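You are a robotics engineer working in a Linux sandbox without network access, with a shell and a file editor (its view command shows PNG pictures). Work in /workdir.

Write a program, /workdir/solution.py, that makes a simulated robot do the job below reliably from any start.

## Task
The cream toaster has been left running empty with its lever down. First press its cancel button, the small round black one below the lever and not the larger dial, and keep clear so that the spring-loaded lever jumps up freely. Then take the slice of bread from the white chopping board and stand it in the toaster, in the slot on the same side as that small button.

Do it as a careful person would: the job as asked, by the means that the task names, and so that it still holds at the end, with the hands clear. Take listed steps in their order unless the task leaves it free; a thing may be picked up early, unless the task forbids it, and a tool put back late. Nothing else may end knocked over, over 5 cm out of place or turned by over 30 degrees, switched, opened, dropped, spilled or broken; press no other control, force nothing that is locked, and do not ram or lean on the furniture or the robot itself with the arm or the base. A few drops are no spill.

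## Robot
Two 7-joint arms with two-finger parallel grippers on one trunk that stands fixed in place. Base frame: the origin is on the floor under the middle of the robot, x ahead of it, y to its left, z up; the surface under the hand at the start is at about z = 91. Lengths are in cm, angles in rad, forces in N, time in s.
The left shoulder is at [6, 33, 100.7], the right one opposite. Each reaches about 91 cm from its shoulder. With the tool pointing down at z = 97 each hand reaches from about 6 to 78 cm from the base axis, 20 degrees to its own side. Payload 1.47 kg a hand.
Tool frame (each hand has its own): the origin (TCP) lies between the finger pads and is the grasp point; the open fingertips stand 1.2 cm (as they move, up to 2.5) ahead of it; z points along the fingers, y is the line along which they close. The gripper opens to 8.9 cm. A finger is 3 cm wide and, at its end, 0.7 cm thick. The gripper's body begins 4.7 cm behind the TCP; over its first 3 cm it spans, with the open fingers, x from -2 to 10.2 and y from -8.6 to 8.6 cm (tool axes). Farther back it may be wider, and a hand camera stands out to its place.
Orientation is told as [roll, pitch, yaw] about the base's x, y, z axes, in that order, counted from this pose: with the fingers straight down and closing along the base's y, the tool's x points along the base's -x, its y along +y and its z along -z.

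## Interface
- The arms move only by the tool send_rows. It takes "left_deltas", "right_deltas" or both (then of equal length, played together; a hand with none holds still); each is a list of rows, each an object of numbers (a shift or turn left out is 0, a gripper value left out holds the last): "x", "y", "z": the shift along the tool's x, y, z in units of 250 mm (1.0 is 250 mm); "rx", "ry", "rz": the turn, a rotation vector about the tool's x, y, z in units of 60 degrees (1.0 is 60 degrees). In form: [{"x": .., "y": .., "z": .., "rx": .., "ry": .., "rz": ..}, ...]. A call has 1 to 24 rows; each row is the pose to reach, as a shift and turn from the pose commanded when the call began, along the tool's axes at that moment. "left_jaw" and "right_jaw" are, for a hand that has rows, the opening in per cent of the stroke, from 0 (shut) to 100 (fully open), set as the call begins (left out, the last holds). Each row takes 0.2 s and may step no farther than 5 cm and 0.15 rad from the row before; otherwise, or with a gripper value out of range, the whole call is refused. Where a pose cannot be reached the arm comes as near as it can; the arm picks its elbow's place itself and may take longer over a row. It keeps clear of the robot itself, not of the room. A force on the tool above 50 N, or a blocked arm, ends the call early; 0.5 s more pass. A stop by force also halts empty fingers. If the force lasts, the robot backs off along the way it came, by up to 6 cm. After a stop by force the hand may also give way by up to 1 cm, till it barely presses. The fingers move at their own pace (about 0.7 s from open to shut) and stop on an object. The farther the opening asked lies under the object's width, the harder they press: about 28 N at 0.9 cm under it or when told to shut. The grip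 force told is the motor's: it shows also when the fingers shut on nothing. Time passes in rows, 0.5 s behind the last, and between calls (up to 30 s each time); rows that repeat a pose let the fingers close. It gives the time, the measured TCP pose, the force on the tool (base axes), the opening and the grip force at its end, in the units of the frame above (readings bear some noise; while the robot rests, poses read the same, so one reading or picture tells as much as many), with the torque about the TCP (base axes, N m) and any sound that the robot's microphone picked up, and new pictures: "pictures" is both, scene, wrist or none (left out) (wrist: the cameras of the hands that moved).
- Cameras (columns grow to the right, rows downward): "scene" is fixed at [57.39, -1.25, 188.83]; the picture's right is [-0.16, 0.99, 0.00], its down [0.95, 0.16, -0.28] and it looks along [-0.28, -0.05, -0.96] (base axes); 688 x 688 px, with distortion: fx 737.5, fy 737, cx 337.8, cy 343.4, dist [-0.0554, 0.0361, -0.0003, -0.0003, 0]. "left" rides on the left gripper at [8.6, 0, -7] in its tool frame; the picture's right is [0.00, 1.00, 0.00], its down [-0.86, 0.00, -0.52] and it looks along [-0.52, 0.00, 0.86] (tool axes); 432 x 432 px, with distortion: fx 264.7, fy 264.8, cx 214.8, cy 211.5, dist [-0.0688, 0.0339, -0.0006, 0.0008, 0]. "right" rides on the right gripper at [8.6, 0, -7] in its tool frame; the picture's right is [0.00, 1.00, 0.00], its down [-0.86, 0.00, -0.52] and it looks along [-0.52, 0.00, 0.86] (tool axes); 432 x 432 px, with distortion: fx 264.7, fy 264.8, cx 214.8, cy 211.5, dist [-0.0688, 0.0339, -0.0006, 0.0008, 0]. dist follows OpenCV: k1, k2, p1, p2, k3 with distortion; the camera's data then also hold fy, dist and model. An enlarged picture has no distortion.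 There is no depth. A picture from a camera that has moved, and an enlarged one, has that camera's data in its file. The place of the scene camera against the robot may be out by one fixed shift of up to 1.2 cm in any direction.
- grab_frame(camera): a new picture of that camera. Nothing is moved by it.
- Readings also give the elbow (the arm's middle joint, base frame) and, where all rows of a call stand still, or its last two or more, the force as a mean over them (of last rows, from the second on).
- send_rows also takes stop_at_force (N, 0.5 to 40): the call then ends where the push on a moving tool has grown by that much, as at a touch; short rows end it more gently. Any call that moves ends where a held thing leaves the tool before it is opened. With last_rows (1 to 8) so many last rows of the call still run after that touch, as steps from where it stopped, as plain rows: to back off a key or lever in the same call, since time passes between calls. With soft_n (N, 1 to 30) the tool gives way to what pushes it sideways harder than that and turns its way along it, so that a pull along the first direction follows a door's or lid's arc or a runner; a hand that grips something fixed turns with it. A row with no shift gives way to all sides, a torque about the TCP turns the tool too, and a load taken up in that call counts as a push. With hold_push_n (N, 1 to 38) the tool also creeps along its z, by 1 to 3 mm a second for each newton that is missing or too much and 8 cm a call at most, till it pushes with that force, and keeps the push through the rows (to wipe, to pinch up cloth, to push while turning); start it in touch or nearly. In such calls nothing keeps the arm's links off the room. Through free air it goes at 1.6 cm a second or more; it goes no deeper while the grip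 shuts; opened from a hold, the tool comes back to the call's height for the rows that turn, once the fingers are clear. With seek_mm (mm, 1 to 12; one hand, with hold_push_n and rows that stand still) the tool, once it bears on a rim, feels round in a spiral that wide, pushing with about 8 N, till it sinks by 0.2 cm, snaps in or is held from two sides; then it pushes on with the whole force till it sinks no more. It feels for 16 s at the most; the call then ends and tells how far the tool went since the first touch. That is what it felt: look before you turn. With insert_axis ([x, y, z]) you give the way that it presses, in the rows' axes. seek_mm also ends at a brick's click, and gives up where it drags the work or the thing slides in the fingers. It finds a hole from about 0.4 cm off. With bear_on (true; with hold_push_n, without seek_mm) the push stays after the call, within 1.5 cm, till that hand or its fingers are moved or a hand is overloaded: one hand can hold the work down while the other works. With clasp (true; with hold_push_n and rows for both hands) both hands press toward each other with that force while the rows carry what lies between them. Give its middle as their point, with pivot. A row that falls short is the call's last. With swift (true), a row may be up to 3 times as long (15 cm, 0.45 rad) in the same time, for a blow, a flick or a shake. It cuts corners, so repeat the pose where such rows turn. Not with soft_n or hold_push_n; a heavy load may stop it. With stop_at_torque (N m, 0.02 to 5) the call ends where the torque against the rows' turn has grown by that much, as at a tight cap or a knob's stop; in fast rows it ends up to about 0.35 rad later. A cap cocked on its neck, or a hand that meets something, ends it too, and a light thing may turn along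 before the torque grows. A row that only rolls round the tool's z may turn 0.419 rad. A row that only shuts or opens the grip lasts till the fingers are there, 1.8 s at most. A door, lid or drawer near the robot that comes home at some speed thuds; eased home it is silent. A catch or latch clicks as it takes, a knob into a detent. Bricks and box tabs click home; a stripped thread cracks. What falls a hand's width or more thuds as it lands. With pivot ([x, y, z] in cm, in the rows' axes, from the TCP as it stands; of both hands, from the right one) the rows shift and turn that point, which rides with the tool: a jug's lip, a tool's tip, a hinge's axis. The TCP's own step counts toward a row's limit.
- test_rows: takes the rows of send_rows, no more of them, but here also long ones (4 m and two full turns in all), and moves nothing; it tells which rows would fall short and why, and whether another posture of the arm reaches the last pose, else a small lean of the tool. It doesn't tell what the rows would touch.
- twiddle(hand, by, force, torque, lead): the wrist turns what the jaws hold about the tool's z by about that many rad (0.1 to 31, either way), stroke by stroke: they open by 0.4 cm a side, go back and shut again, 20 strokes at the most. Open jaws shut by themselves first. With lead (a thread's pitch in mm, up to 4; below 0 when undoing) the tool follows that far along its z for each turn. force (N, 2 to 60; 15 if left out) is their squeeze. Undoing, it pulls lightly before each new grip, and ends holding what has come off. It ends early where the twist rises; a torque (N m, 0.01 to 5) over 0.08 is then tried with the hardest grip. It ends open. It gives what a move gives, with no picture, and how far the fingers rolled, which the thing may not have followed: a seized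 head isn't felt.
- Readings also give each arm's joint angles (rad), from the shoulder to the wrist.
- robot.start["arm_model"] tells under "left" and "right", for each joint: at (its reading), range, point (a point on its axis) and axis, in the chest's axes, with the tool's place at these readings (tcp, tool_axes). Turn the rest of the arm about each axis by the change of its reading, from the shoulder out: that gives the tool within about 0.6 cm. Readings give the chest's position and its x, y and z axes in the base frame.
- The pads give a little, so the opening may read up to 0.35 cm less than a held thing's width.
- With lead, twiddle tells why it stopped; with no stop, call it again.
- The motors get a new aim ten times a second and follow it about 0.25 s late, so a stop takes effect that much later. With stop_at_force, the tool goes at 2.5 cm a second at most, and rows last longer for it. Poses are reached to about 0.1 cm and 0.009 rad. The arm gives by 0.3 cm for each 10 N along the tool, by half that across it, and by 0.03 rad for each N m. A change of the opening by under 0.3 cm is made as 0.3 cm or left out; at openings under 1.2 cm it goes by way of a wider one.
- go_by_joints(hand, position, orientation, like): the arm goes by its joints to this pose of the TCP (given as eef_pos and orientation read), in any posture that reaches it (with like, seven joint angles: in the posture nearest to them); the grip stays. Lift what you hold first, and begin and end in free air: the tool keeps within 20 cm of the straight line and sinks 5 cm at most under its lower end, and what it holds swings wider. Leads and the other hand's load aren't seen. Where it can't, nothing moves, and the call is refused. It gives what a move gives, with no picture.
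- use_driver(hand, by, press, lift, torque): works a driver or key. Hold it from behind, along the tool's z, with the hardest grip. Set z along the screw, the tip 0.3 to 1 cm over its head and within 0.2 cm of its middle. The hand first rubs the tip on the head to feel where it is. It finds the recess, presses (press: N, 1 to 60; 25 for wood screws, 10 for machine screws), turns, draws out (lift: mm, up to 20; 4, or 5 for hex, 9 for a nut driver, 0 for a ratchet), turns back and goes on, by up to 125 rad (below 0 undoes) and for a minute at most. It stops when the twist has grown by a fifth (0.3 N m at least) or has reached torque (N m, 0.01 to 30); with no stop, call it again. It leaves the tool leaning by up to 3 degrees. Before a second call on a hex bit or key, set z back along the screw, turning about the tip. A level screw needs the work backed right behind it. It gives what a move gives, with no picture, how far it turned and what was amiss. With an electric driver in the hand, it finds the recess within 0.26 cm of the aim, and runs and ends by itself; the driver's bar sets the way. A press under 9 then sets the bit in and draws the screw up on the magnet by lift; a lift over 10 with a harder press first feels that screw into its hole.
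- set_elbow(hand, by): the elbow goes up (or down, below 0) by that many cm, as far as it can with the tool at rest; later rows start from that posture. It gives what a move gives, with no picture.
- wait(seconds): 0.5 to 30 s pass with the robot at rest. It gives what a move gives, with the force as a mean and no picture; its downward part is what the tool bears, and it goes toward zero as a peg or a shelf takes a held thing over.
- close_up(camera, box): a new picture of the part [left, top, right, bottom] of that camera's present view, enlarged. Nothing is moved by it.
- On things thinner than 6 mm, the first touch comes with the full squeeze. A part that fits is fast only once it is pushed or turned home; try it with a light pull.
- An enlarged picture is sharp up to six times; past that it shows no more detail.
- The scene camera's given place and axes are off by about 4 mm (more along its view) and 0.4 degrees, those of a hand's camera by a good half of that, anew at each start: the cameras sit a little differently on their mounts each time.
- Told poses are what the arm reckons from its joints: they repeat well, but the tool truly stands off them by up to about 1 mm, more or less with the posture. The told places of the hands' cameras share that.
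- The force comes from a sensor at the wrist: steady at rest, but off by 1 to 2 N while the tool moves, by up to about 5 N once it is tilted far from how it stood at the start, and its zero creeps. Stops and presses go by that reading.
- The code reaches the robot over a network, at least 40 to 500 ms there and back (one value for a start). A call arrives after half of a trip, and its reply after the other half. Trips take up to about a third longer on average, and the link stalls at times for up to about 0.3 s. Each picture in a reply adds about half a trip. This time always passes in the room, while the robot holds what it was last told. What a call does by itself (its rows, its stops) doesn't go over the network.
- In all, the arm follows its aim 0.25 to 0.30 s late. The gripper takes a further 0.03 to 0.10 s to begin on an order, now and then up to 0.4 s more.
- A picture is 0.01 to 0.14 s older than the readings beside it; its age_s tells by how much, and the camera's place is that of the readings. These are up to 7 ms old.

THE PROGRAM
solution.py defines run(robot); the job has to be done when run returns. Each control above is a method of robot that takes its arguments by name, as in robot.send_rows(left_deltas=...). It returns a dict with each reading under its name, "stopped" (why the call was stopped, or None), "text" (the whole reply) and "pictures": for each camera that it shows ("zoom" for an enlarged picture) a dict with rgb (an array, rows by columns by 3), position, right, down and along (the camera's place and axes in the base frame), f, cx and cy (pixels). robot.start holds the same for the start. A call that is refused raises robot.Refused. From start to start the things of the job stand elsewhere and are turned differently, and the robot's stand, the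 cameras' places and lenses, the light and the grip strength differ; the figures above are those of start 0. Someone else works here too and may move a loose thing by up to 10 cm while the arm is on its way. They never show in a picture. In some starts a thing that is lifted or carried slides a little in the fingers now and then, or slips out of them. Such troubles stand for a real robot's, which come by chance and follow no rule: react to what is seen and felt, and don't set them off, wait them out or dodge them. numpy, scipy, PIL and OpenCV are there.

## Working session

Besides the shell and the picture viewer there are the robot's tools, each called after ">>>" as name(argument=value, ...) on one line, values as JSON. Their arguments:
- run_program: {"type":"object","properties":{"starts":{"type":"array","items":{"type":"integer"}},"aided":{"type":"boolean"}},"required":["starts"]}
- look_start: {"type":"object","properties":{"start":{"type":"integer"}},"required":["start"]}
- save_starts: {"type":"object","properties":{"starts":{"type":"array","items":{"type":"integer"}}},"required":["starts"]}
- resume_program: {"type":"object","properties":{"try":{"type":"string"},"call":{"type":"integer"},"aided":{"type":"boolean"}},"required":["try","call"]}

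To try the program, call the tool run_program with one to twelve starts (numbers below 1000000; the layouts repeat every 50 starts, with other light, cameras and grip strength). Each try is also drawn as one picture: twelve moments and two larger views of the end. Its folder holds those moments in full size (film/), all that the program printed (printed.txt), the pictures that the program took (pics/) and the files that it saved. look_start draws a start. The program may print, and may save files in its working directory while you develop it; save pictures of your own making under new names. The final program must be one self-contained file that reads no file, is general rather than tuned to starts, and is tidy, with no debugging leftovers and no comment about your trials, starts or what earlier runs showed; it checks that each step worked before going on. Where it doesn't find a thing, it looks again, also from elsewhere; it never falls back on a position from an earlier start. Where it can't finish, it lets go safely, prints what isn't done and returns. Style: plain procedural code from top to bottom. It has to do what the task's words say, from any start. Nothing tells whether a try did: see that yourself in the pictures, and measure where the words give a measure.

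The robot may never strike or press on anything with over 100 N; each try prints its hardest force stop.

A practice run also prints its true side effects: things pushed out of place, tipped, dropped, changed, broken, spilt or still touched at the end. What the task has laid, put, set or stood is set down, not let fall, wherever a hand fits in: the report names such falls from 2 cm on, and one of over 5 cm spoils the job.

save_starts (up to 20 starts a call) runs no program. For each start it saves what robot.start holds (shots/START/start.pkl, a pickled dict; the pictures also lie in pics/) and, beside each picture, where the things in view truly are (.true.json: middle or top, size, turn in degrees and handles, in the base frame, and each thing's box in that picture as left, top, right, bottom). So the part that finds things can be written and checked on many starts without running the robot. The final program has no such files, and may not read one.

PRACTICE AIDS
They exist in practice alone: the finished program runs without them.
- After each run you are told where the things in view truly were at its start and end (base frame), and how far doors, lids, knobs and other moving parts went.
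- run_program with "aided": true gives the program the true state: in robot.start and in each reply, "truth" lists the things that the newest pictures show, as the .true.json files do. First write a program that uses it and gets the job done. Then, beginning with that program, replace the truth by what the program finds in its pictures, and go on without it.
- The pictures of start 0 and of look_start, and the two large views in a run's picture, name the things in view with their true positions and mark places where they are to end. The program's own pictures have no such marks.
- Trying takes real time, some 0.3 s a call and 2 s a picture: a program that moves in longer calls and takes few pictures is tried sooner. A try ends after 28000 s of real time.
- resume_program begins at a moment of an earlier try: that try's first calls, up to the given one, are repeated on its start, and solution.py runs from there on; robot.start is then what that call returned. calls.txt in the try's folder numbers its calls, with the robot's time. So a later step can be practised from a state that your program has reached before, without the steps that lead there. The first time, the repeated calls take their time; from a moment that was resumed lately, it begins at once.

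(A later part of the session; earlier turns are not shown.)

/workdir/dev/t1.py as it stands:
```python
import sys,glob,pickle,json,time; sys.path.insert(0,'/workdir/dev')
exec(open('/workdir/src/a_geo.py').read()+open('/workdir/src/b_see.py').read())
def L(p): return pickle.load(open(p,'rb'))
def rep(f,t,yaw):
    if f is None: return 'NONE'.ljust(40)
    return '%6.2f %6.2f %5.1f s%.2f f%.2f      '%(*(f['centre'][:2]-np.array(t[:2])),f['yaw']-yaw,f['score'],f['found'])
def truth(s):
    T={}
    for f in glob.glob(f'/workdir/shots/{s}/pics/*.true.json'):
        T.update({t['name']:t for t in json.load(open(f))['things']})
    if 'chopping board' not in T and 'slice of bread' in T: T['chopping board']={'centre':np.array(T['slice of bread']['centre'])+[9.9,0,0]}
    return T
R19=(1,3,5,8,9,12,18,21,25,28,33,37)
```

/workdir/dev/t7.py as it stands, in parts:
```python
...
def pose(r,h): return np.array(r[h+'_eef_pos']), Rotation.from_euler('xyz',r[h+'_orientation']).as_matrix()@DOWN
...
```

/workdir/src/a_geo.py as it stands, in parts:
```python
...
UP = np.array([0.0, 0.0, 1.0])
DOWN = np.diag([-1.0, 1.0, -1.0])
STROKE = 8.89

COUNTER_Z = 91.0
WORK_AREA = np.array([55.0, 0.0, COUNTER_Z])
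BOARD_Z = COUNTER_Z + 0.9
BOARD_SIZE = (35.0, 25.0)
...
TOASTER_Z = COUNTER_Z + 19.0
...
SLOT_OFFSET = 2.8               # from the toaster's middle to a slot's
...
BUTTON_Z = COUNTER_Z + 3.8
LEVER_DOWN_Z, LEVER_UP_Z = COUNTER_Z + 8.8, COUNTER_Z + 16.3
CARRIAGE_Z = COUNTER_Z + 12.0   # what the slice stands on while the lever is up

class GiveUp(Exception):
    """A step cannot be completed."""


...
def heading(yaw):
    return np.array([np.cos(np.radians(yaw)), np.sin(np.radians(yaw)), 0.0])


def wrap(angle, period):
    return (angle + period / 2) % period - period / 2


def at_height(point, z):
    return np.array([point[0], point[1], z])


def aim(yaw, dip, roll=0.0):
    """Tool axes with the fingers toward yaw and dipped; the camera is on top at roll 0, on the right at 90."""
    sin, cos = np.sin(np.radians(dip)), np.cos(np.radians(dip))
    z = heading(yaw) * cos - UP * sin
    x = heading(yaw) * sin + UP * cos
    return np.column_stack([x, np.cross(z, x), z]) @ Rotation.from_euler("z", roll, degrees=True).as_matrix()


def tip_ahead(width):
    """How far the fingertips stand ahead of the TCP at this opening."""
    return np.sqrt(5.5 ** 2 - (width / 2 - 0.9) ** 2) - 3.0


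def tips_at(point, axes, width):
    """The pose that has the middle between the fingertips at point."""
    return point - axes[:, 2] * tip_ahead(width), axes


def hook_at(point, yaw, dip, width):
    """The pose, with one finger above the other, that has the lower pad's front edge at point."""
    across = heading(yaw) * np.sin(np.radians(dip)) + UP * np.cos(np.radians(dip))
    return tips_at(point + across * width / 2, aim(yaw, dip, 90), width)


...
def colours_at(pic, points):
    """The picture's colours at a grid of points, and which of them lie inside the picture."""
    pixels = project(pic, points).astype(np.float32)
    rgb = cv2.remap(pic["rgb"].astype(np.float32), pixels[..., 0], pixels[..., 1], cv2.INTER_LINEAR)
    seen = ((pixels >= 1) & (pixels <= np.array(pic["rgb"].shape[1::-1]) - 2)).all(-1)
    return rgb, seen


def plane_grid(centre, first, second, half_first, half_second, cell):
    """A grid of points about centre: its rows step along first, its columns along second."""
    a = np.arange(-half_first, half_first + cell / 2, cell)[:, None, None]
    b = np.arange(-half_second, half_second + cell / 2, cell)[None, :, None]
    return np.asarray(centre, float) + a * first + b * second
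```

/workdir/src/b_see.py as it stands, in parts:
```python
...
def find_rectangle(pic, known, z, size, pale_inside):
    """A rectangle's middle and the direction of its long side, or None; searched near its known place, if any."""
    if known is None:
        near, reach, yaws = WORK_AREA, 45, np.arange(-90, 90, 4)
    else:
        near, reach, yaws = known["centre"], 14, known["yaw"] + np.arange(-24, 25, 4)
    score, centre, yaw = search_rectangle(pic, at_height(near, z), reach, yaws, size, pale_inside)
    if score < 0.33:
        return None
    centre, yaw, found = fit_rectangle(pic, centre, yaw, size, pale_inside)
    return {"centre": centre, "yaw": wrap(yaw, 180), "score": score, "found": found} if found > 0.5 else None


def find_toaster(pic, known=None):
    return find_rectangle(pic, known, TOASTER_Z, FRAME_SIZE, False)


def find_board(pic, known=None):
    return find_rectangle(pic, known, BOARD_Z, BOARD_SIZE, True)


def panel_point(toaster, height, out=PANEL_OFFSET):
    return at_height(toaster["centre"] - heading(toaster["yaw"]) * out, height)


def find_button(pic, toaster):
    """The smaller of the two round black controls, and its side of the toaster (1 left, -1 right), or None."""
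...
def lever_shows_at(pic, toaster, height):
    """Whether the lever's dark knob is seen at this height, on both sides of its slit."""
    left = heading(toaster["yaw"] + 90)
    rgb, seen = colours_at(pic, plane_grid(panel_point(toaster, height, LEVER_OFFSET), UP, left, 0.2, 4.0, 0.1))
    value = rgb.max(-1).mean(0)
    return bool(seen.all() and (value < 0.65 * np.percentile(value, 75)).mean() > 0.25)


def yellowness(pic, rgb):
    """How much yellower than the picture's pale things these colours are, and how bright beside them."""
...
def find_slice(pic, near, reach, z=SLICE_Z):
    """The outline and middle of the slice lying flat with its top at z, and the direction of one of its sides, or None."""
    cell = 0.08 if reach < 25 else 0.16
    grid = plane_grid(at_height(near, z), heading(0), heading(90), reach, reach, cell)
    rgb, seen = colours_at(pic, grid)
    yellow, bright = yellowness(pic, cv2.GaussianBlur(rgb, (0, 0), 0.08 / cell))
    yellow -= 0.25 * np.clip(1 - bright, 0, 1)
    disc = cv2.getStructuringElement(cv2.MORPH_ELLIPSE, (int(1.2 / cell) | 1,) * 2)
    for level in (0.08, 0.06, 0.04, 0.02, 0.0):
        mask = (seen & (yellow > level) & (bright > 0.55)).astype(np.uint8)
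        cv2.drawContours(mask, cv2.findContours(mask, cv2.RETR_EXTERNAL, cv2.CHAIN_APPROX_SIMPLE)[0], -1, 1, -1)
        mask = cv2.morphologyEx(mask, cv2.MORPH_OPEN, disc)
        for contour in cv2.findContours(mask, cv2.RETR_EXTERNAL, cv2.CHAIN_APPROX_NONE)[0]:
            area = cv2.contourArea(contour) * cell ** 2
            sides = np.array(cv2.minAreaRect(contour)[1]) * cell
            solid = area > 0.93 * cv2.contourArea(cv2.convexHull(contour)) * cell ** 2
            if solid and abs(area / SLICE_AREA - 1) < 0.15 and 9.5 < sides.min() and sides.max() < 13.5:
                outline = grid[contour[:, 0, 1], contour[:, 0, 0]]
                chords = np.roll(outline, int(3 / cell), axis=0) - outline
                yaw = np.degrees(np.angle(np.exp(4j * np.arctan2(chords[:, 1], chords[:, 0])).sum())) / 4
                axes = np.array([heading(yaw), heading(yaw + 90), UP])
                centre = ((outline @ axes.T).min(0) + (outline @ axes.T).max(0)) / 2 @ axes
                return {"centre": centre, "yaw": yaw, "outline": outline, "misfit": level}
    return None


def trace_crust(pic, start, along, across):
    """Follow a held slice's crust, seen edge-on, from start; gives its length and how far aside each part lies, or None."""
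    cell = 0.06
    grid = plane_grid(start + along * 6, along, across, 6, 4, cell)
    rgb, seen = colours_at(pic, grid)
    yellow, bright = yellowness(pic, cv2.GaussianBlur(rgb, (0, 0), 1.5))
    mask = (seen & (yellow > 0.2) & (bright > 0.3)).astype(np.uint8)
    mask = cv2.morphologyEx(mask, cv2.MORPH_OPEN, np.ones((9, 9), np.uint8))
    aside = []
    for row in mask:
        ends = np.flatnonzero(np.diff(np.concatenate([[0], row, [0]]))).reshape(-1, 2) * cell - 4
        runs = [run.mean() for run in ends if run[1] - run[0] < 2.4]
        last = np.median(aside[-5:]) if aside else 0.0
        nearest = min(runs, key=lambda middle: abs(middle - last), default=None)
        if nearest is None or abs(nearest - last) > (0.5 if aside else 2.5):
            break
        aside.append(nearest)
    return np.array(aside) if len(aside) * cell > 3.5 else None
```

View /workdir/pics/a.png

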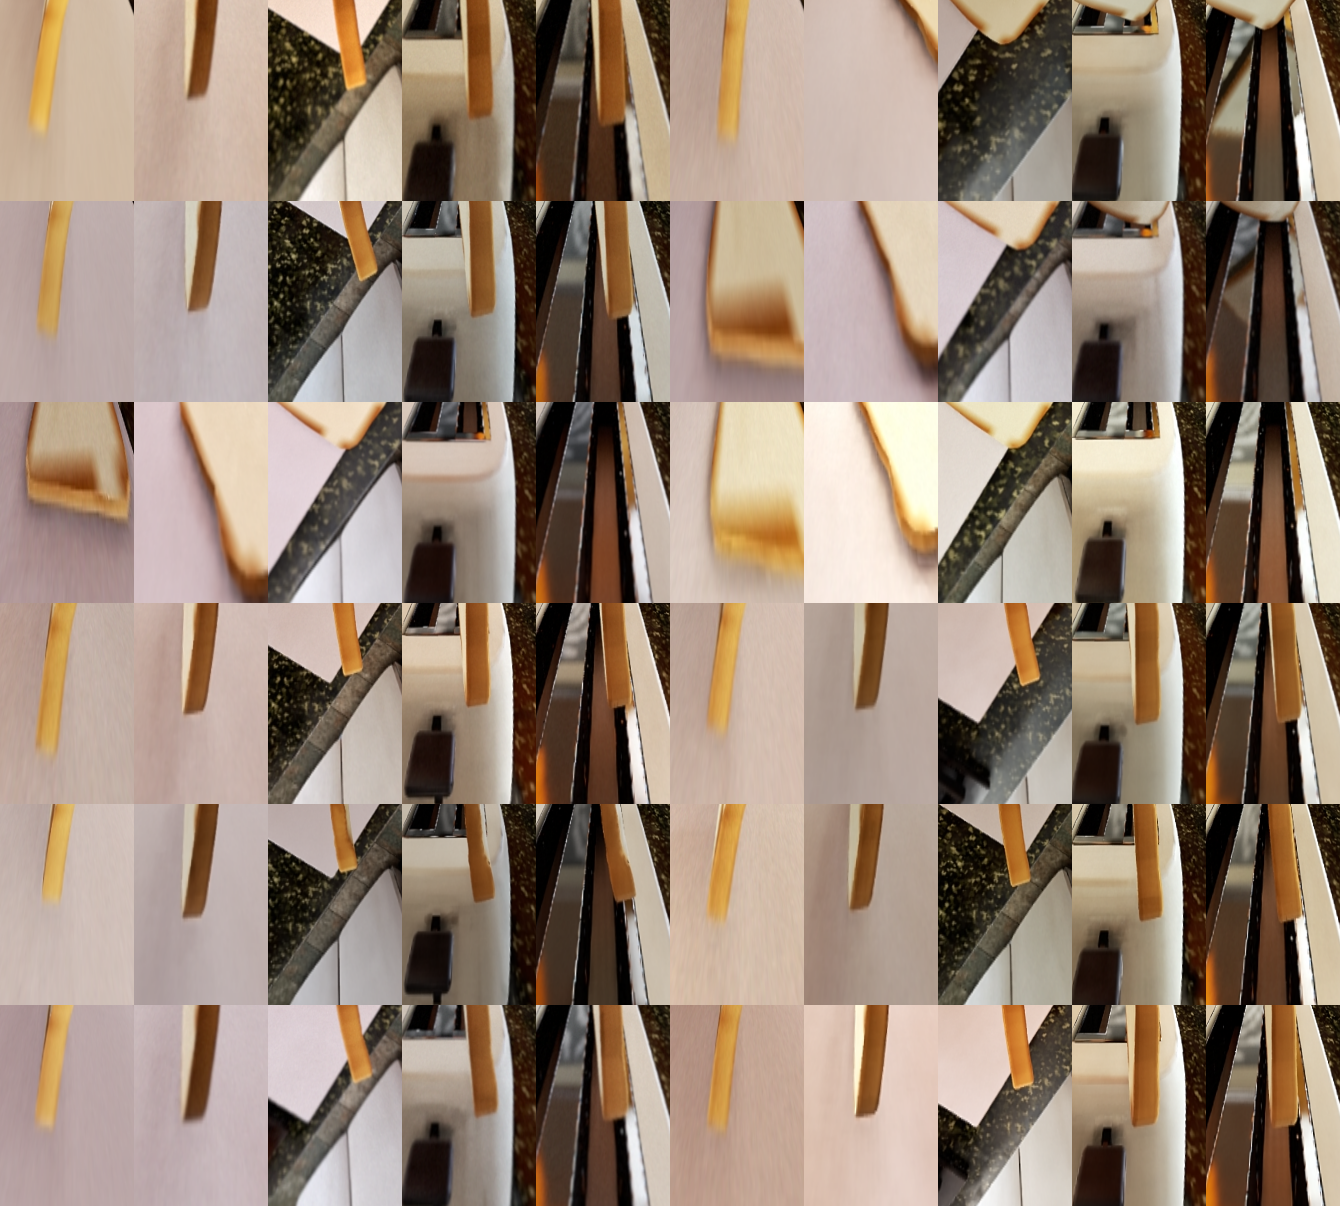

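```bash
cd /workdir; python3 - <<'E'
s=open('src/b_see.py').read()
s=s.replace("return np.array(aside) if len(aside) * cell > 3.5 else None","return np.array(aside) if len(aside) * cell > 3.0 else None")
s=s.replace("gives its length and how far aside each part lies, or None.","gives how far aside each part of it lies, or None.")
s=s.replace(', "score": score, "found": found}','}').replace(', "misfit": level}','}')
s+='''
def finger_midline(pic, pose, width):
    """How far aside of the tool's middle plane the fingers appear in its own camera; 0 if they do not stand out."""
    position, axes = pose
    cell = 0.02
    grid = plane_grid(position + axes @ [1.5, 0, -0.2], axes[:, 2], axes[:, 1], 0.3, width / 2 + 2.2, cell)
    value = colours_at(pic, grid)[0].max(-1).mean(0)
    dark = np.flatnonzero(value < (np.percentile(value, 15) + min(value[:15].mean(), value[-15:].mean())) / 2)
    if len(dark) == 0 or abs((dark[-1] - dark[0]) * cell - (width + 2.35)) > 0.3:
        return 0.0
    return (dark[0] + dark[-1] - len(value) + 1) / 2 * cell

'''
open('src/b_see.py','w').write(s)
E
cat > src/c_move.py <<'E'

# ---------------------------------------------------------------- moving and looking

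def pose_of(rig, hand):
    reading = rig["reading"]
    turn = Rotation.from_euler("xyz", reading[hand + "_orientation"]).as_matrix()
    return np.array(reading[hand + "_eef_pos"], float), turn @ DOWN


def shifted(rig, hand, shift):
    position, axes = pose_of(rig, hand)
    return position + shift, axes


def move(rig, hand, *poses, step=4.0, turn=0.13, jaw=None, **limits):
    """Go through the poses on straight lines, at most step cm and turn rad a row; tells whether the hand got there."""
    position, axes = pose_of(rig, hand)
    way = []
    for goal, goal_axes in poses:
        twist = Rotation.from_matrix(axes.T @ goal_axes).as_rotvec()
        count = int(max(1, np.ceil(np.linalg.norm(goal - position) / step), np.ceil(np.linalg.norm(twist) / turn)))
        for share in np.arange(1, count + 1) / count:
            way.append((position + (goal - position) * share, axes @ Rotation.from_rotvec(twist * share).as_matrix()))
        position, axes = goal, goal_axes
    if jaw is not None:
        limits[hand + "_jaw"] = 100 * jaw / STROKE
    for first in range(0, len(way), 23):
        part = way[first:first + 23]
        position, axes = pose_of(rig, hand)
        rows = []
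        for goal, goal_axes in part + part[-1:]:
            shift = axes.T @ (goal - position) / 25
            twist = Rotation.from_matrix(axes.T @ goal_axes).as_rotvec(degrees=True) / 60
            rows.append(dict(zip(("x", "y", "z", "rx", "ry", "rz"), map(float, [*shift, *twist]))))
        rig["reading"] = rig["robot"].send_rows(**{hand + "_deltas": rows}, **limits)
        if rig["reading"]["stopped"] or np.linalg.norm(pose_of(rig, hand)[0] - part[-1][0]) > 0.8:
            return False
    return True


def travel(rig, hand, *poses, **options):
    """A move through free air, which has to arrive."""
    if not move(rig, hand, *poses, **options):
        raise GiveUp(f"the {hand} hand did not get where it had to ({rig['reading']['stopped'] or 'out of reach'})")


def swing(rig, hand, pose, posture):
    """Go to the pose by the joints, ending in a posture like the given one."""
    orientation = Rotation.from_matrix(pose[1] @ DOWN).as_euler("xyz")
    rig["reading"] = rig["robot"].go_by_joints(
        hand=hand, position=pose[0].tolist(), orientation=orientation.tolist(), like=posture)
    travel(rig, hand, pose)


def set_jaw(rig, hand, width, rows=2):
    rig["reading"] = rig["robot"].send_rows(**{hand + "_deltas": [{"x": 0.0}] * rows, hand + "_jaw": 100 * width / STROKE})


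def picture(rig, camera):
    """A new picture, with the camera's place corrected as far as its error is known."""
    pic = dict(rig["robot"].grab_frame(camera=camera)["pictures"][camera])
    pic["position"] = np.asarray(pic["position"]) - np.asarray(pic["right"]) * rig["camera_error"].get(camera, 0.0)
    return pic


def held_crust(rig, hand):
    """The crust of the slice in this hand as its own camera sees it, or None if the hand does not hold it properly."""
    position, axes = pose_of(rig, hand)
    start, along = HELD_EDGE[hand]
    return trace_crust(picture(rig, hand), position + axes @ start, axes @ along, axes[:, 1])

E
cat > src/d_job.py <<'E'

# ---------------------------------------------------------------- the toaster

def search_toaster(rig):
    """Look for the toaster with the scene camera and, failing that, with both cameras from other places."""
    toaster = find_toaster(picture(rig, "scene"))
    for y in (35.0, 15.0, -5.0):
        if toaster is None:
            travel(rig, "left", (np.array([34.0, y, COUNTER_Z + 34]), aim(0, 76, 180)), jaw=STROKE)
            toaster = find_toaster(picture(rig, "left")) or find_toaster(picture(rig, "scene"))
    if toaster is None:
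        raise GiveUp("the toaster was not found")
    return toaster


def toaster_view(toaster):
    return panel_point(toaster, TOASTER_Z + 13, 18), aim(toaster["yaw"], 76, 180)


def view_toaster(rig, toaster):
    """Measure the toaster with the empty left hand's camera from above its front; gives it and the picture."""
    for _ in range(4):
        toaster = toaster or search_toaster(rig)
        travel(rig, "left", toaster_view(toaster), jaw=STROKE)
        pic = picture(rig, "left")
        expected, toaster = toaster, find_toaster(pic, toaster)
        if toaster is not None and np.linalg.norm(toaster["centre"] - expected["centre"]) < 3.5:
            return toaster, pic
    raise GiveUp("the toaster could not be measured")


def lever_is_up(pic, toaster):
    return lever_shows_at(pic, toaster, LEVER_UP_Z) and not lever_shows_at(pic, toaster, LEVER_DOWN_Z)


def press_button(rig, toaster, button, side, force):
    """Press with the shut fingers' upper front edge, the hand leaning back and outward, away from the lever."""
    forward, axes = heading(toaster["yaw"]), aim(toaster["yaw"] - 15 * side, 56, 180)
    edge = button + axes[:, 0] * FINGER_WIDTH / 2
    travel(rig, "left", tips_at(edge - forward * 4, axes, 0), step=2.0, jaw=0)
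    if move(rig, "left", tips_at(edge - forward * 1.3, axes, 0), step=0.5, stop_at_force=force):
        move(rig, "left", tips_at(edge + forward * 1.3, axes, 0), step=0.15, stop_at_force=force)
    travel(rig, "left", tips_at(edge - forward * 4, axes, 0))


def cancel_toaster(rig):
    """Press the cancel button until the lever is seen up; gives the toaster and the button's side."""
    toaster, _ = view_toaster(rig, None)
    for force in (3.5, 5.5, 8.0, 10.0):
        between = panel_point(toaster, TOASTER_Z + 4, 24), aim(toaster["yaw"], 76, 180)
        front_view = panel_point(toaster, BUTTON_Z + 7.2, 23), aim(toaster["yaw"], 70, 180)
        travel(rig, "left", between, front_view)
        found = find_button(picture(rig, "left"), toaster)
        if found is not None:
            press_button(rig, toaster, *found, force)
        travel(rig, "left", front_view, between)
        toaster, pic = view_toaster(rig, toaster)
        if found is not None and lever_is_up(pic, toaster):
            return toaster, found[1]
    raise GiveUp("the lever did not come up")


# ---------------------------------------------------------------- picking the slice up

def board_frame(board):
    """The direction from the board's right edge toward its middle, and the board's half sizes that way and across."""
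    yaw = 90 + wrap(board["yaw"], 90)
    long_side_runs_ahead = abs(board["yaw"]) < 45
    return yaw, np.array(BOARD_SIZE[::-1] if long_side_runs_ahead else BOARD_SIZE) / 2


def slice_view(spot, board):
    yaw = board_frame(board)[0]
    return at_height(spot - heading(yaw) * 3, COUNTER_Z + 20), aim(yaw, 90, 90)


def view_slice(rig, board=None, spot=None):
    """Measure the slice and the board with the right hand's camera from right above the slice."""
    for attempt in range(5):
        if spot is None:
            travel(rig, "right", (RIGHT_REST, pose_of(rig, "right")[1]), jaw=STROKE)
            pic = picture(rig, "scene")
            board = find_board(pic) or board or {"centre": WORK_AREA + [0, -15, 0], "yaw": 0.0}
            bread = find_slice(pic, board["centre"], 24)
            spot = bread["centre"] if bread else board["centre"] - heading(board["yaw"]) * (8, 0)[attempt % 2]
            swing(rig, "right", slice_view(spot, board), RIGHT_POSTURE)
        else:
            travel(rig, "right", slice_view(spot, board), jaw=STROKE)
        pic = picture(rig, "right")
        bread, measured = find_slice(pic, spot, 20), find_board(pic, board)
        if bread and measured and np.linalg.norm((bread["centre"] - spot)[:2]) < 3.5:
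            return bread, measured
        board, spot = measured or board, bread["centre"] if bread and measured else None
    raise GiveUp("the slice was not found on the board")


def hook_point(bread, yaw):
    """The point of the slice's right edge that is to be pinched."""
    inward, ahead = heading(yaw), heading(yaw - 90)
    offsets = bread["outline"] - bread["centre"]
    edge = offsets[(np.abs(offsets @ ahead - HOOK_AHEAD) < FINGER_WIDTH / 2) & (offsets @ inward < 0)]
    return bread["centre"] + ahead * HOOK_AHEAD + inward * np.median(edge @ inward)


def draw_to_edge(rig):
    """Slide the slice under two fingertips until it lies square and juts out over the board's right edge."""
    bread, board = view_slice(rig)
    for _ in range(4):
        yaw, half = board_frame(board)
        inward, ahead = heading(yaw), heading(yaw - 90)
        offset = bread["centre"] - board["centre"]
        if abs(offset @ inward) > half[0] or abs(offset @ ahead) > half[1]:
            raise GiveUp("the slice does not lie on the board")
        askew = wrap(bread["yaw"] - yaw, 90)
        lacking = OVERHANG + half[0] + (hook_point(bread, yaw + askew) - bread["centre"]) @ heading(yaw + askew) + offset @ inward
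        along = np.clip(offset @ ahead, 7 - half[1], half[1] - 7) - offset @ ahead
        if abs(lacking) < 0.35 and abs(askew) < 7 and abs(along) < 2:
            return bread, board
        width = 3.0
        turn = askew if abs(askew) > 5 else 0.0
        touch = bread["centre"] + inward - UP * 0.2
        shift = ahead * along - inward * lacking
        travel(rig, "right", tips_at(touch + UP * 3, aim(yaw + turn, 90, 90), width), jaw=width)
        if "right" not in rig["camera_error"]:
            rig["camera_error"]["right"] = finger_midline(picture(rig, "right"), pose_of(rig, "right"), width)
        if move(rig, "right", tips_at(touch, aim(yaw + turn, 90, 90), width), step=0.5, stop_at_force=10):
            move(rig, "right", tips_at(touch + shift, aim(yaw, 90, 90), width), step=1.0, turn=0.08)
        travel(rig, "right", shifted(rig, "right", UP * 5))
        bread, board = view_slice(rig, board, bread["centre"] + shift)
    raise GiveUp("the slice could not be drawn over the board's edge")


def pinch_and_lift(rig, bread, board):
    """Slip a finger under the jutting edge, pinch lightly and raise the slice until it hangs; tells whether it does."""
    yaw, dip, width = board_frame(board)[0], 34, 2.6
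    inward = heading(yaw)
    edge = at_height(hook_point(bread, yaw), COUNTER_Z)
    outside = edge - inward * 0.5
    travel(rig, "right", hook_at(edge - inward * 1.5 + UP * 5, yaw, dip, width), jaw=width)
    if move(rig, "right", hook_at(outside + UP * 1.2, yaw, dip, width), step=0.5, stop_at_force=4):
        move(rig, "right", hook_at(outside + UP * 0.45, yaw, dip, width), step=0.1, stop_at_force=2)
    height = (pose_of(rig, "right")[0] - hook_at(outside, yaw, dip, width)[0])[2]
    under = edge + inward * 1.4 + UP * np.clip(height, 0.68, 0.8)
    if height > 1.1 or not move(rig, "right", hook_at(under, yaw, dip, width), step=0.4):
        travel(rig, "right", hook_at(edge - inward * 1.5 + UP * 2, yaw, dip, width), hook_at(edge + UP * 12, yaw, 90, width))
        return False
    set_jaw(rig, "right", 1.4)
    set_jaw(rig, "right", PINCH, rows=3)
    tip = pose_of(rig, "right")[0] - hook_at(np.zeros(3), yaw, dip, PINCH)[0]
    arc = [hook_at(tip + UP * up + inward * over, yaw, tilt, PINCH)
           for up, over, tilt in ((2, 0.6, dip), (5, 3, 55), (9, 8, 90), (12, 9, 90))]
    carry(rig, "right", *arc, step=0.9, turn=0.08)
    return held_crust(rig, "right") is not None


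# ---------------------------------------------------------------- passing it on and standing it in the slot

def carry(rig, hand, *poses, **options):
    """A move with the slice; tells whether it arrived without the slice being felt to leave the fingers."""
    if move(rig, hand, *poses, **options):
        return True
    if "left the tool" not in (rig["reading"]["stopped"] or ""):
        raise GiveUp(f"the {hand} hand was held up with the slice")
    travel(rig, hand, poses[-1]) if len(poses) == 1 else travel(rig, hand, shifted(rig, hand, UP * 4))
    return False


def hand_over(rig, board):
    """Over the board, take the hanging slice by its near end with the left hand; gives the left hand's pose, or None."""
    ahead, left = heading(PASS_YAW), heading(PASS_YAW + 90)
    hang = np.array([max(47.0, board["centre"][0] - 9), board["centre"][1] - 1, BOARD_Z + 12.6])
    giving = tips_at(hang, aim(PASS_YAW, 90), PINCH)
    rig["holding"] = {"hand": "right", "way_back": [giving], "hangs": 9.1}
    carry(rig, "right", giving, step=1.5, turn=0.08)
    axes = aim(PASS_YAW, 28)
    grip = hang - ahead * 3.4 - UP * 3.8
    ready = tips_at(grip - axes[:, 2] * 7.5, axes, PINCH)
    swing(rig, "left", ready, LEFT_POSTURE)
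    for width in (1.05, 0.95, 0.85):
        crust = trace_crust(picture(rig, "left"), hang - ahead * 6.2 - UP, -UP, left)
        if crust is None:
            rig["holding"] = None
            return None
        taking = tips_at(grip + left * (np.median(crust) + 0.45), axes, PINCH)
        travel(rig, "left", taking, step=1.5, jaw=4.5)
        set_jaw(rig, "left", 1.5)
        set_jaw(rig, "left", width, rows=3)
        if rig["reading"]["left_gripper_force"] > 0.4:
            break
        set_jaw(rig, "left", 4.5)
        travel(rig, "left", ready, step=1.5)
    else:
        raise GiveUp("the left hand got no hold of the slice")
    set_jaw(rig, "right", 3.5)
    rig["holding"] = {"hand": "left", "way_back": [taking], "hangs": 5.3}
    travel(rig, "right", shifted(rig, "right", UP * 6 + ahead * 2), (RIGHT_REST, aim(-10, 90)))
    return held_crust(rig, "left") is not None


def carry_to_toaster(rig):
    """Raise the slice and turn the left hand half round in front of the robot, so that the slice hangs upright."""
    position, axes = pose_of(rig, "left")
    tips = position + axes[:, 2] * tip_ahead(PINCH)
    way = [tips_at(tips + UP * 6 - heading(PASS_YAW) * 3, aim(PASS_YAW, 60), PINCH)]
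    way += [tips_at(np.array([x, y, TOASTER_Z + 11]), aim(yaw, 90), PINCH)
            for x, y, yaw in ((38, 0, PASS_YAW), (38, 8, -110), (40, 12, -180))]
    arrived = carry(rig, "left", *way, step=2.5, turn=0.12)
    rig["holding"]["way_back"] += way
    return arrived


def slot_of(toaster, side):
    return toaster["centre"] + heading(toaster["yaw"] + 90) * side * SLOT_OFFSET


def stand_in_slot(rig, toaster, side):
    """Lower the slice into the slot until it stands on the carriage, and let go; tells whether it got that far."""
    for _ in range(3):
        forward, left = heading(toaster["yaw"]), heading(toaster["yaw"] + 90)
        axes = aim(toaster["yaw"], 68, 180)
        carry(rig, "left", tips_at(toaster["centre"] + left * side * 9.5 - forward * 11 + UP * 12.5, axes, PINCH), step=2.5, turn=0.1)
        expected, toaster = toaster, find_toaster(picture(rig, "left"), toaster)
        if toaster is None:
            toaster = find_toaster(picture(rig, "scene")) or expected
            continue
        if np.linalg.norm(toaster["centre"] - expected["centre"]) > 3.5:
            continue
        slot = slot_of(toaster, side) - forward * 0.5
        carry(rig, "left", tips_at(slot + UP * 11.5, aim(toaster["yaw"], 68, 180), PINCH), step=2.0, turn=0.1)
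        crust = held_crust(rig, "left")
        if crust is None:
            return False
        corner = np.median(crust[-15:-3])
        slot, axes = slot - left * corner * 0.55, aim(toaster["yaw"] + 4.5 * corner, 68, 180)
        carry(rig, "left", tips_at(slot + UP * 11, axes, PINCH), tips_at(slot + UP * 7, axes, PINCH), step=0.7)
        crust = held_crust(rig, "left")
        carry(rig, "left", tips_at(at_height(slot, CARRIAGE_Z + 8.4), axes, PINCH), step=0.7)
        crust = held_crust(rig, "left")
        set_jaw(rig, "left", 3.0)
        set_jaw(rig, "left", STROKE, rows=4)
        rig["holding"] = None
        travel(rig, "left", shifted(rig, "left", UP * 8 - forward * 3))
        return True
    raise GiveUp("the toaster was not found again")


def slice_stands(pic, toaster, side):
    """Whether the slice's crown is seen upright over the slot."""
    forward, left = heading(toaster["yaw"]), heading(toaster["yaw"] + 90)
    crust = trace_crust(pic, slot_of(toaster, side) - forward * 5 + UP * 3, forward, left)
    return crust is not None and abs(np.median(crust)) < 1.8


def let_go(rig):
    """Lay a slice that is still held back on the board, and raise both hands."""
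    holding = rig["holding"]
    if holding is not None:
        hand, over_board = holding["hand"], holding["way_back"][0]
        if move(rig, hand, *holding["way_back"][::-1], step=2.5, turn=0.12):
            position, axes = over_board
            height = (position + axes[:, 2] * tip_ahead(PINCH))[2] - BOARD_Z
            aside = -heading(PASS_YAW + 90) * np.sqrt(holding["hangs"] ** 2 - 2.5 ** 2)
            move(rig, hand, (position - UP * (height - holding["hangs"]) + aside * 0.1, axes),
                 (position - UP * (height - 2.5) + aside, axes), step=0.7, stop_at_force=10)
        set_jaw(rig, hand, STROKE, rows=4)
    for hand in ("left", "right"):
        move(rig, hand, shifted(rig, hand, UP * max(0.0, TOASTER_Z + 10 - pose_of(rig, hand)[0][2])), stop_at_force=10)


def run(robot):
    rig = {"robot": robot, "reading": robot.start, "camera_error": {}, "holding": None}
    undone = "the toaster is not cancelled and the slice is not in it"
    try:
        travel(rig, "right", (RIGHT_REST, DOWN))
        toaster, side = cancel_toaster(rig)
        undone = "the slice is not in the toaster"
        for _ in range(4):
            bread, board = draw_to_edge(rig)
            if pinch_and_lift(rig, bread, board) and hand_over(rig, board) and carry_to_toaster(rig):
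                stand_in_slot(rig, toaster, side)
            toaster, pic = view_toaster(rig, toaster)
            if slice_stands(pic, toaster, side) and lever_is_up(pic, toaster):
                print("Done: the toaster is cancelled and the slice stands in the slot on the button's side.")
                return
        raise GiveUp("the slice was lost on every attempt")
    except (GiveUp, robot.Refused) as reason:
        print(f"Not done: {undone}; {reason}.")
        try:
            let_go(rig)
        except robot.Refused as refusal:
            print(f"The hands could not be drawn back: {refusal}")
E
python3 - <<'E'
s=open('/workdir/src/a_geo.py').read()
s=s.replace('''STROKE = 8.89
''','''STROKE = 8.89
FINGER_WIDTH = 3.0
''')
s=s.replace('''

class GiveUp''','''
OVERHANG = 1.8                  # how far the slice is drawn out over the board's edge
HOOK_AHEAD = 1.0                # where along that edge it is pinched, from its middle
PINCH = 1.0                     # the opening that holds the slice without denting it
PASS_YAW = -35.0                # the direction of the slice's plane while it changes hands
RIGHT_REST = np.array([36.0, -44.0, COUNTER_Z + 27])
RIGHT_POSTURE = [0.0, 0.0, 0.0, 2.0, 0.2, 1.2, 0.2]
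LEFT_POSTURE = [0.9, 0.0, 0.0, 2.4, 0.0, -0.3, 0.3]
HELD_EDGE = {                   # start and direction of the crust that faces each hand's camera, in tool axes
    "left": (np.array([4.1, 0.0, 1.8]), np.array([0.47, 0.0, 0.88])),
    "right": (np.array([5.1, 0.0, 3.0]), np.array([0.0, 0.0, 1.0])),
}


class GiveUp''')
open('/workdir/src/a_geo.py','w').write(s)
E
cat > dev/debug.py <<'E'


# ---- development logging
import pickle as _pk
_log = open("log.txt", "w")
_n = [0]
def _fmt(v):
    if isinstance(v, dict): return "{" + " ".join(f"{k}={_fmt(x)}" for k, x in v.items() if k not in ("outline", "rgb", "robot", "reading")) + "}" if "rgb" not in v else "pic"
    if isinstance(v, tuple): return "(" + ", ".join(_fmt(x) for x in v) + ")"
    if isinstance(v, np.ndarray): return str(np.round(v, 2)) if v.size <= 3 else "n%.1f %.2f..%.2f" % (v.size * .06, np.median(v[:10]), np.median(v[-15:-3])) if v.ndim == 1 else "R"
    return "%.2f" % v if isinstance(v, (float, np.floating)) else str(v)
def _wrap(name):
    f = globals()[name]
    def g(*a, **k):
        out = f(*a, **k); line = f"{name} -> {_fmt(out)}"
        if name in ("move", "set_jaw"):
            rig, hand = a[:2]; r = rig["reading"]; p = pose_of(rig, hand)[0]
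            line += f" t{r['time']:.0f} {hand} {p} " + (f"err {np.round(p - a[-1][0], 2)} " if name == "move" else "") + f"F{r[hand + '_contact_force']} w{r[hand + '_width']} g{r[hand + '_gripper_force']} {(r['stopped'] or '')[:50]}" + "".join(" " + l for l in r["text"].split("\n") if "heard" in l)
            for t in r.get("truth") or []:
                if t["name"] == "slice of bread": line += f" bread {t['centre']}"
        if name == "picture":
            _n[0] += 1; line += f" {_n[0]:02d} {a[1]}"; _pk.dump(dict(pic=out, r={k: v for k, v in a[0]["reading"].items() if k != "pictures"}), open(f"p{_n[0]:02d}_{a[1]}.pkl", "wb"))
        _log.write(line + "\n"); _log.flush()
        return out
    globals()[name] = g
for _name in ("move", "set_jaw", "picture", "find_toaster", "find_board", "find_slice", "find_button", "lever_shows_at", "trace_crust", "finger_midline", "hook_point", "pinch_and_lift", "hand_over", "stand_in_slot", "slice_stands", "carry"):
    if _name in globals(): _wrap(_name)
E
cat > dev/build.sh <<'E'
#!/bin/bash
cd /workdir; cat src/a_geo.py src/b_see.py src/c_move.py src/d_job.py "$@" > solution.py; python3 -c "import solution" 
E
chmod +x dev/build.sh; dev/build.sh dev/debug.py; rm -f log.txt
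cat > dev/t8.py <<'E'
exec(open('/workdir/dev/t1.py').read()); exec(open('/workdir/src/c_move.py').read()+open('/workdir/src/d_job.py').read())
def D(s,n): return L(f'/workdir/runs/019_start{s}/{n}.pkl')
for s in R19:
    o=''
    for n in ('d_top','t_top2'):
        d=D(s,n); c=d['truth']['toaster']['centre']; t=find_toaster(d['pic'],{'centre':c,'yaw':0})
        o+=' None' if t is None else ' %s %s %s %s |'%(np.round(t['centre']-c,2)[:2],slice_stands(d['pic'],t,1),slice_stands(d['pic'],t,-1),lever_is_up(d['pic'],t))
    d=D(s,'b_top2'); b=find_slice(d['pic'],d['truth']['slice of bread']['centre'],20)
    print(s,o,D(s,'d_top')['truth']['slice of bread']['centre'],'hook %.2f'%((hook_point(b,87)-b['centre'])@heading(87)))
E
python3 dev/t8.py
```

```text
1  [0.54 0.03] False False True | [0.53 0.02] False False True | [34.6, 4.6, 91.7] hook -4.84
3  [0.05 0.4 ] False False True | [0.15 0.4 ] False False True | [56.7, 17.1, 108.4] hook -4.88
5  [-0.2   0.11] False False True | [-0.34  0.12] False False True | [61.8, 22.2, 108.4] hook -4.81
8  [-0.4 -0.1] True False True | [-0.5  -0.09] False False True | [61.3, 12.0, 108.5] hook -5.00
9  [-0.1  -0.28] True False True | [-0.11 -0.24] False False True | [61.8, 23.0, 108.5] hook -4.81
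12  [ 0.14 -0.13] False False True | [ 0.04 -0.09] False False True | [61.9, 13.4, 108.4] hook -4.81
18  [-0.15 -0.26] False False True | [-0.15 -0.2 ] False False True | [42.2, 5.7, 91.7] hook -4.84
21  [-0.34 -0.2 ] False False True | [-0.39 -0.17] False False True | [55.3, 17.0, 108.5] hook -4.91
25  [ 0.48 -0.12] True False True | [ 0.46 -0.11] False False True | [61.7, 17.8, 108.5] hook -4.79
28  [0.22 0.16] False False True | [0.22 0.19] False False True | [55.7, 22.0, 108.5] hook -4.84
33  [-0.19 -0.45] True False True | [-0.22 -0.43] False False True | [55.4, 12.0, 108.5] hook -4.83
37  [-0.55 -0.07] False False True | [-0.43 -0.1 ] False False True | [52.2, 11.8, 110.6] hook -4.81
```

```bash
cd /workdir; cat > dev/t9.py <<'E'
exec(open('/workdir/dev/t1.py').read()); exec(open('/workdir/src/c_move.py').read()+open('/workdir/src/d_job.py').read())
def D(s,n): return L(f'/workdir/runs/019_start{s}/{n}.pkl')
a=[];b=[]
for s in R19:
    d=D(s,'d_top'); a.append(cv2.resize(d['pic']['rgb'][170:330,135:295],(280,280),interpolation=cv2.INTER_CUBIC))
    d=D(s,'d_scene'); c=d['truth']['toaster']['centre']
    b.append(colours_at(d['pic'],plane_grid(at_height(c,112),heading(0),heading(90),14,14,.1))[0][:280,:280].astype(np.uint8))
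cv2.imwrite('/workdir/pics/a.png',np.vstack([np.hstack(a[:6]),np.hstack(b[:6]),np.hstack(a[6:]),np.hstack(b[6:])])[...,::-1])
E
python3 dev/t9.py
```

```text
(no output)
```

View /workdir/pics/a.png

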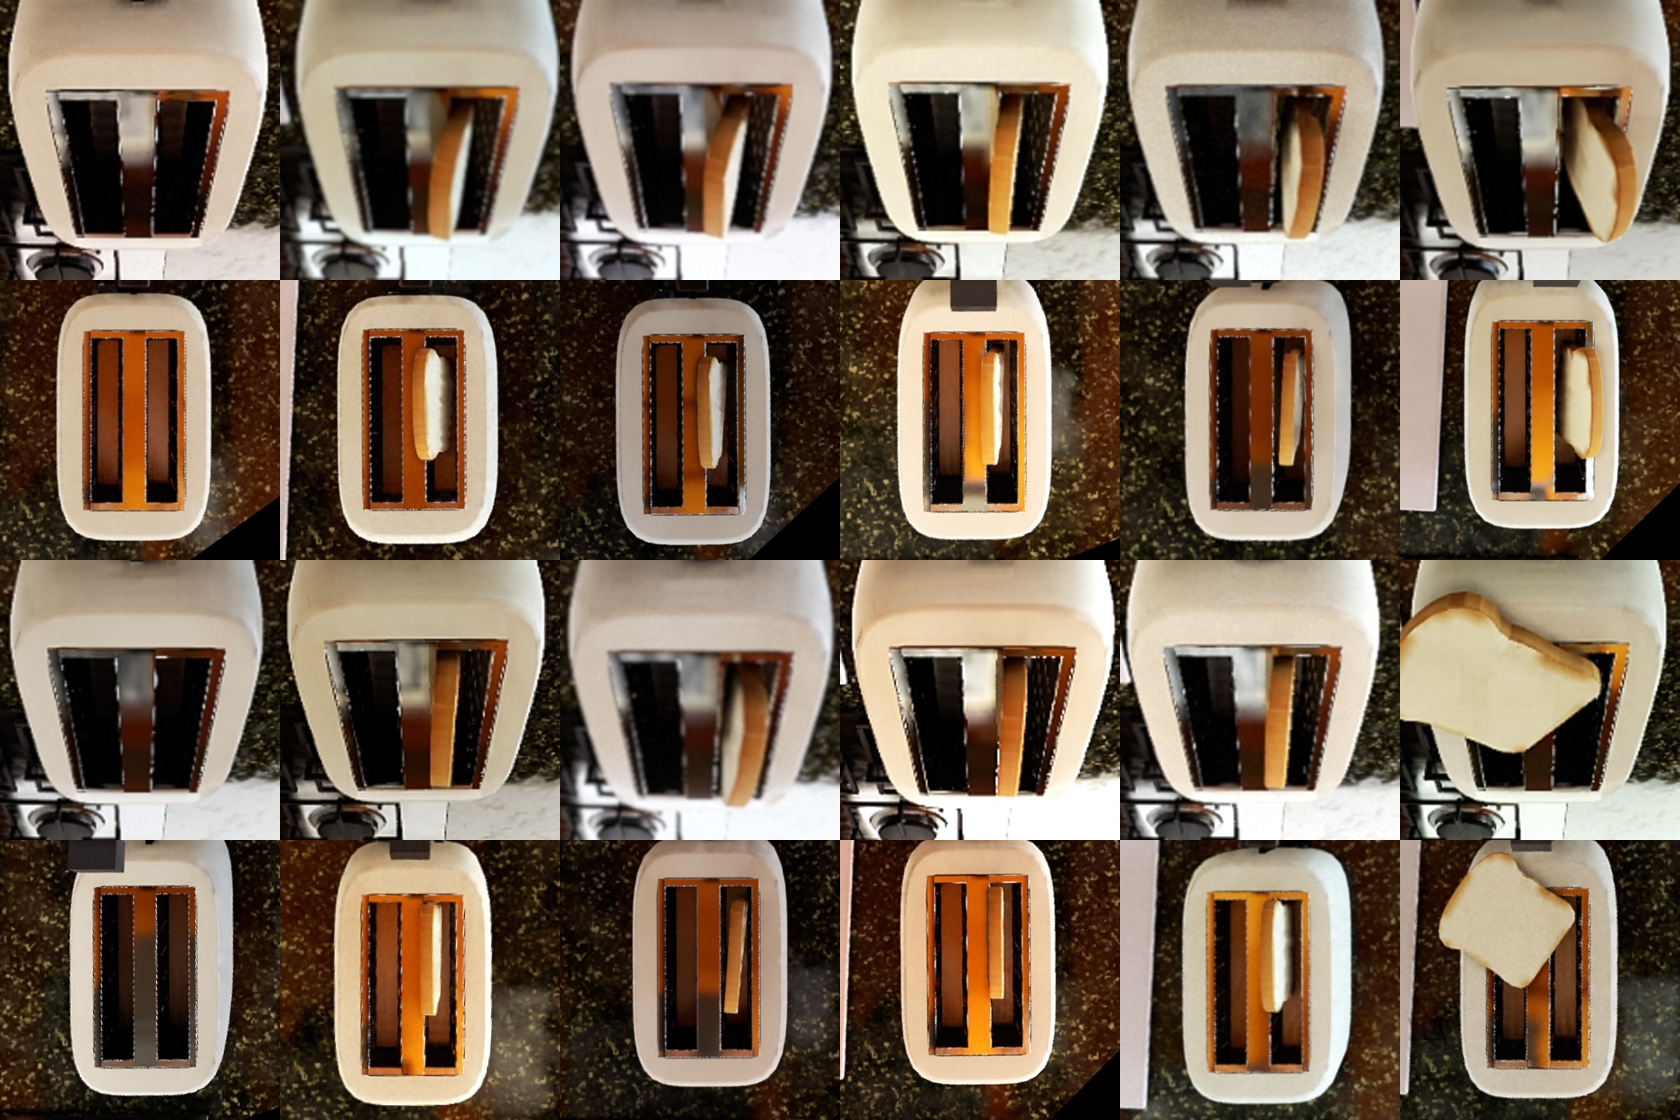

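```bash
cd /workdir; python3 - <<'E'
s=open('src/d_job.py').read()
a=s.index('def slice_stands'); b=s.index('def let_go')
s=s[:a]+'''def slice_stands(pic, toaster, side):
    """Whether the slot on this side is filled, with a crust running along above it, while the other one is dark."""
    forward, left = heading(toaster["yaw"]), heading(toaster["yaw"] + 90)
    filled = []
    for slot in (slot_of(toaster, side), slot_of(toaster, -side)):
        bright = yellowness(pic, colours_at(pic, plane_grid(slot, forward, left, 7, 1.0, 0.1))[0])[1]
        filled.append((bright > 0.35).mean())
    crusts = [trace_crust(pic, slot_of(toaster, side) - forward * back + UP * 3, forward, left) for back in (7, 5, 3, 1)]
    print(np.round(filled,2), [c is not None for c in crusts])
    return filled[0] > 0.2 > filled[1] and any(crust is not None for crust in crusts)


'''+s[b:]
open('src/d_job.py','w').write(s)
E
python3 dev/t8.py | grep -v "^[0-9]" | awk 'NR%4==1 || NR%4==3' | paste - -;  python3 dev/t8.py | grep "^[0-9]"| cut -c1-90; sed -i '/print(np.round(filled/d' src/d_job.py
```

```text
[0. 0.] [False, False, False, False]	[0. 0.] [False, False, False, False]
[0.47 0.  ] [True, True, True, True]	[0. 0.] [False, False, False, False]
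[0.45 0.  ] [True, True, True, True]	[0. 0.] [False, False, False, False]
[0.39 0.  ] [True, True, True, True]	[0. 0.] [False, False, False, False]
[0.83 0.  ] [True, True, True, True]	[0. 0.] [False, False, False, False]
[0.6 0. ] [True, True, True, False]	[0. 0.] [False, False, False, False]
[0. 0.] [False, False, False, False]	[0. 0.] [False, False, False, False]
[0.43 0.  ] [False, False, True, True]	[0. 0.] [False, False, False, False]
[0.88 0.  ] [True, True, True, True]	[0. 0.] [False, False, False, False]
[0.57 0.  ] [False, False, True, True]	[0. 0.] [False, False, False, False]
[0.41 0.  ] [True, True, True, False]	[0. 0.] [False, False, False, False]
[0.3  0.69] [False, False, False, False]	[0. 0.] [False, False, False, False]
1  [0.54 0.03] False False True | [0.53 0.02] False False True | [34.6, 4.6, 91.7] hook -4
3  [0.05 0.4 ] True False True | [0.15 0.4 ] False False True | [56.7, 17.1, 108.4] hook -
5  [-0.2   0.11] True False True | [-0.34  0.12] False False True | [61.8, 22.2, 108.4] ho
8  [-0.4 -0.1] True False True | [-0.5  -0.09] False False True | [61.3, 12.0, 108.5] hook
9  [-0.1  -0.28] True False True | [-0.11 -0.24] False False True | [61.8, 23.0, 108.5] ho
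12  [ 0.14 -0.13] True False True | [ 0.04 -0.09] False False True | [61.9, 13.4, 108.4] h
18  [-0.15 -0.26] False False True | [-0.15 -0.2 ] False False True | [42.2, 5.7, 91.7] ho
21  [-0.34 -0.2 ] True False True | [-0.39 -0.17] False False True | [55.3, 17.0, 108.5] h
25  [ 0.48 -0.12] True False True | [ 0.46 -0.11] False False True | [61.7, 17.8, 108.5] h
28  [0.22 0.16] True False True | [0.22 0.19] False False True | [55.7, 22.0, 108.5] hook 
33  [-0.19 -0.45] True False True | [-0.22 -0.43] False False True | [55.4, 12.0, 108.5] h
37  [-0.55 -0.07] False False True | [-0.43 -0.1 ] False False True | [52.2, 11.8, 110.6] 
```

```bash
cd /workdir; sed -i 's/outside = edge - inward \* 0.5/outside = edge - inward * 0.7/; s/under = edge + inward \* 1.4/under = edge + inward * 1.2/' src/d_job.py; dev/build.sh dev/debug.py; rm -f log.txt
```

```text
(no output)
```

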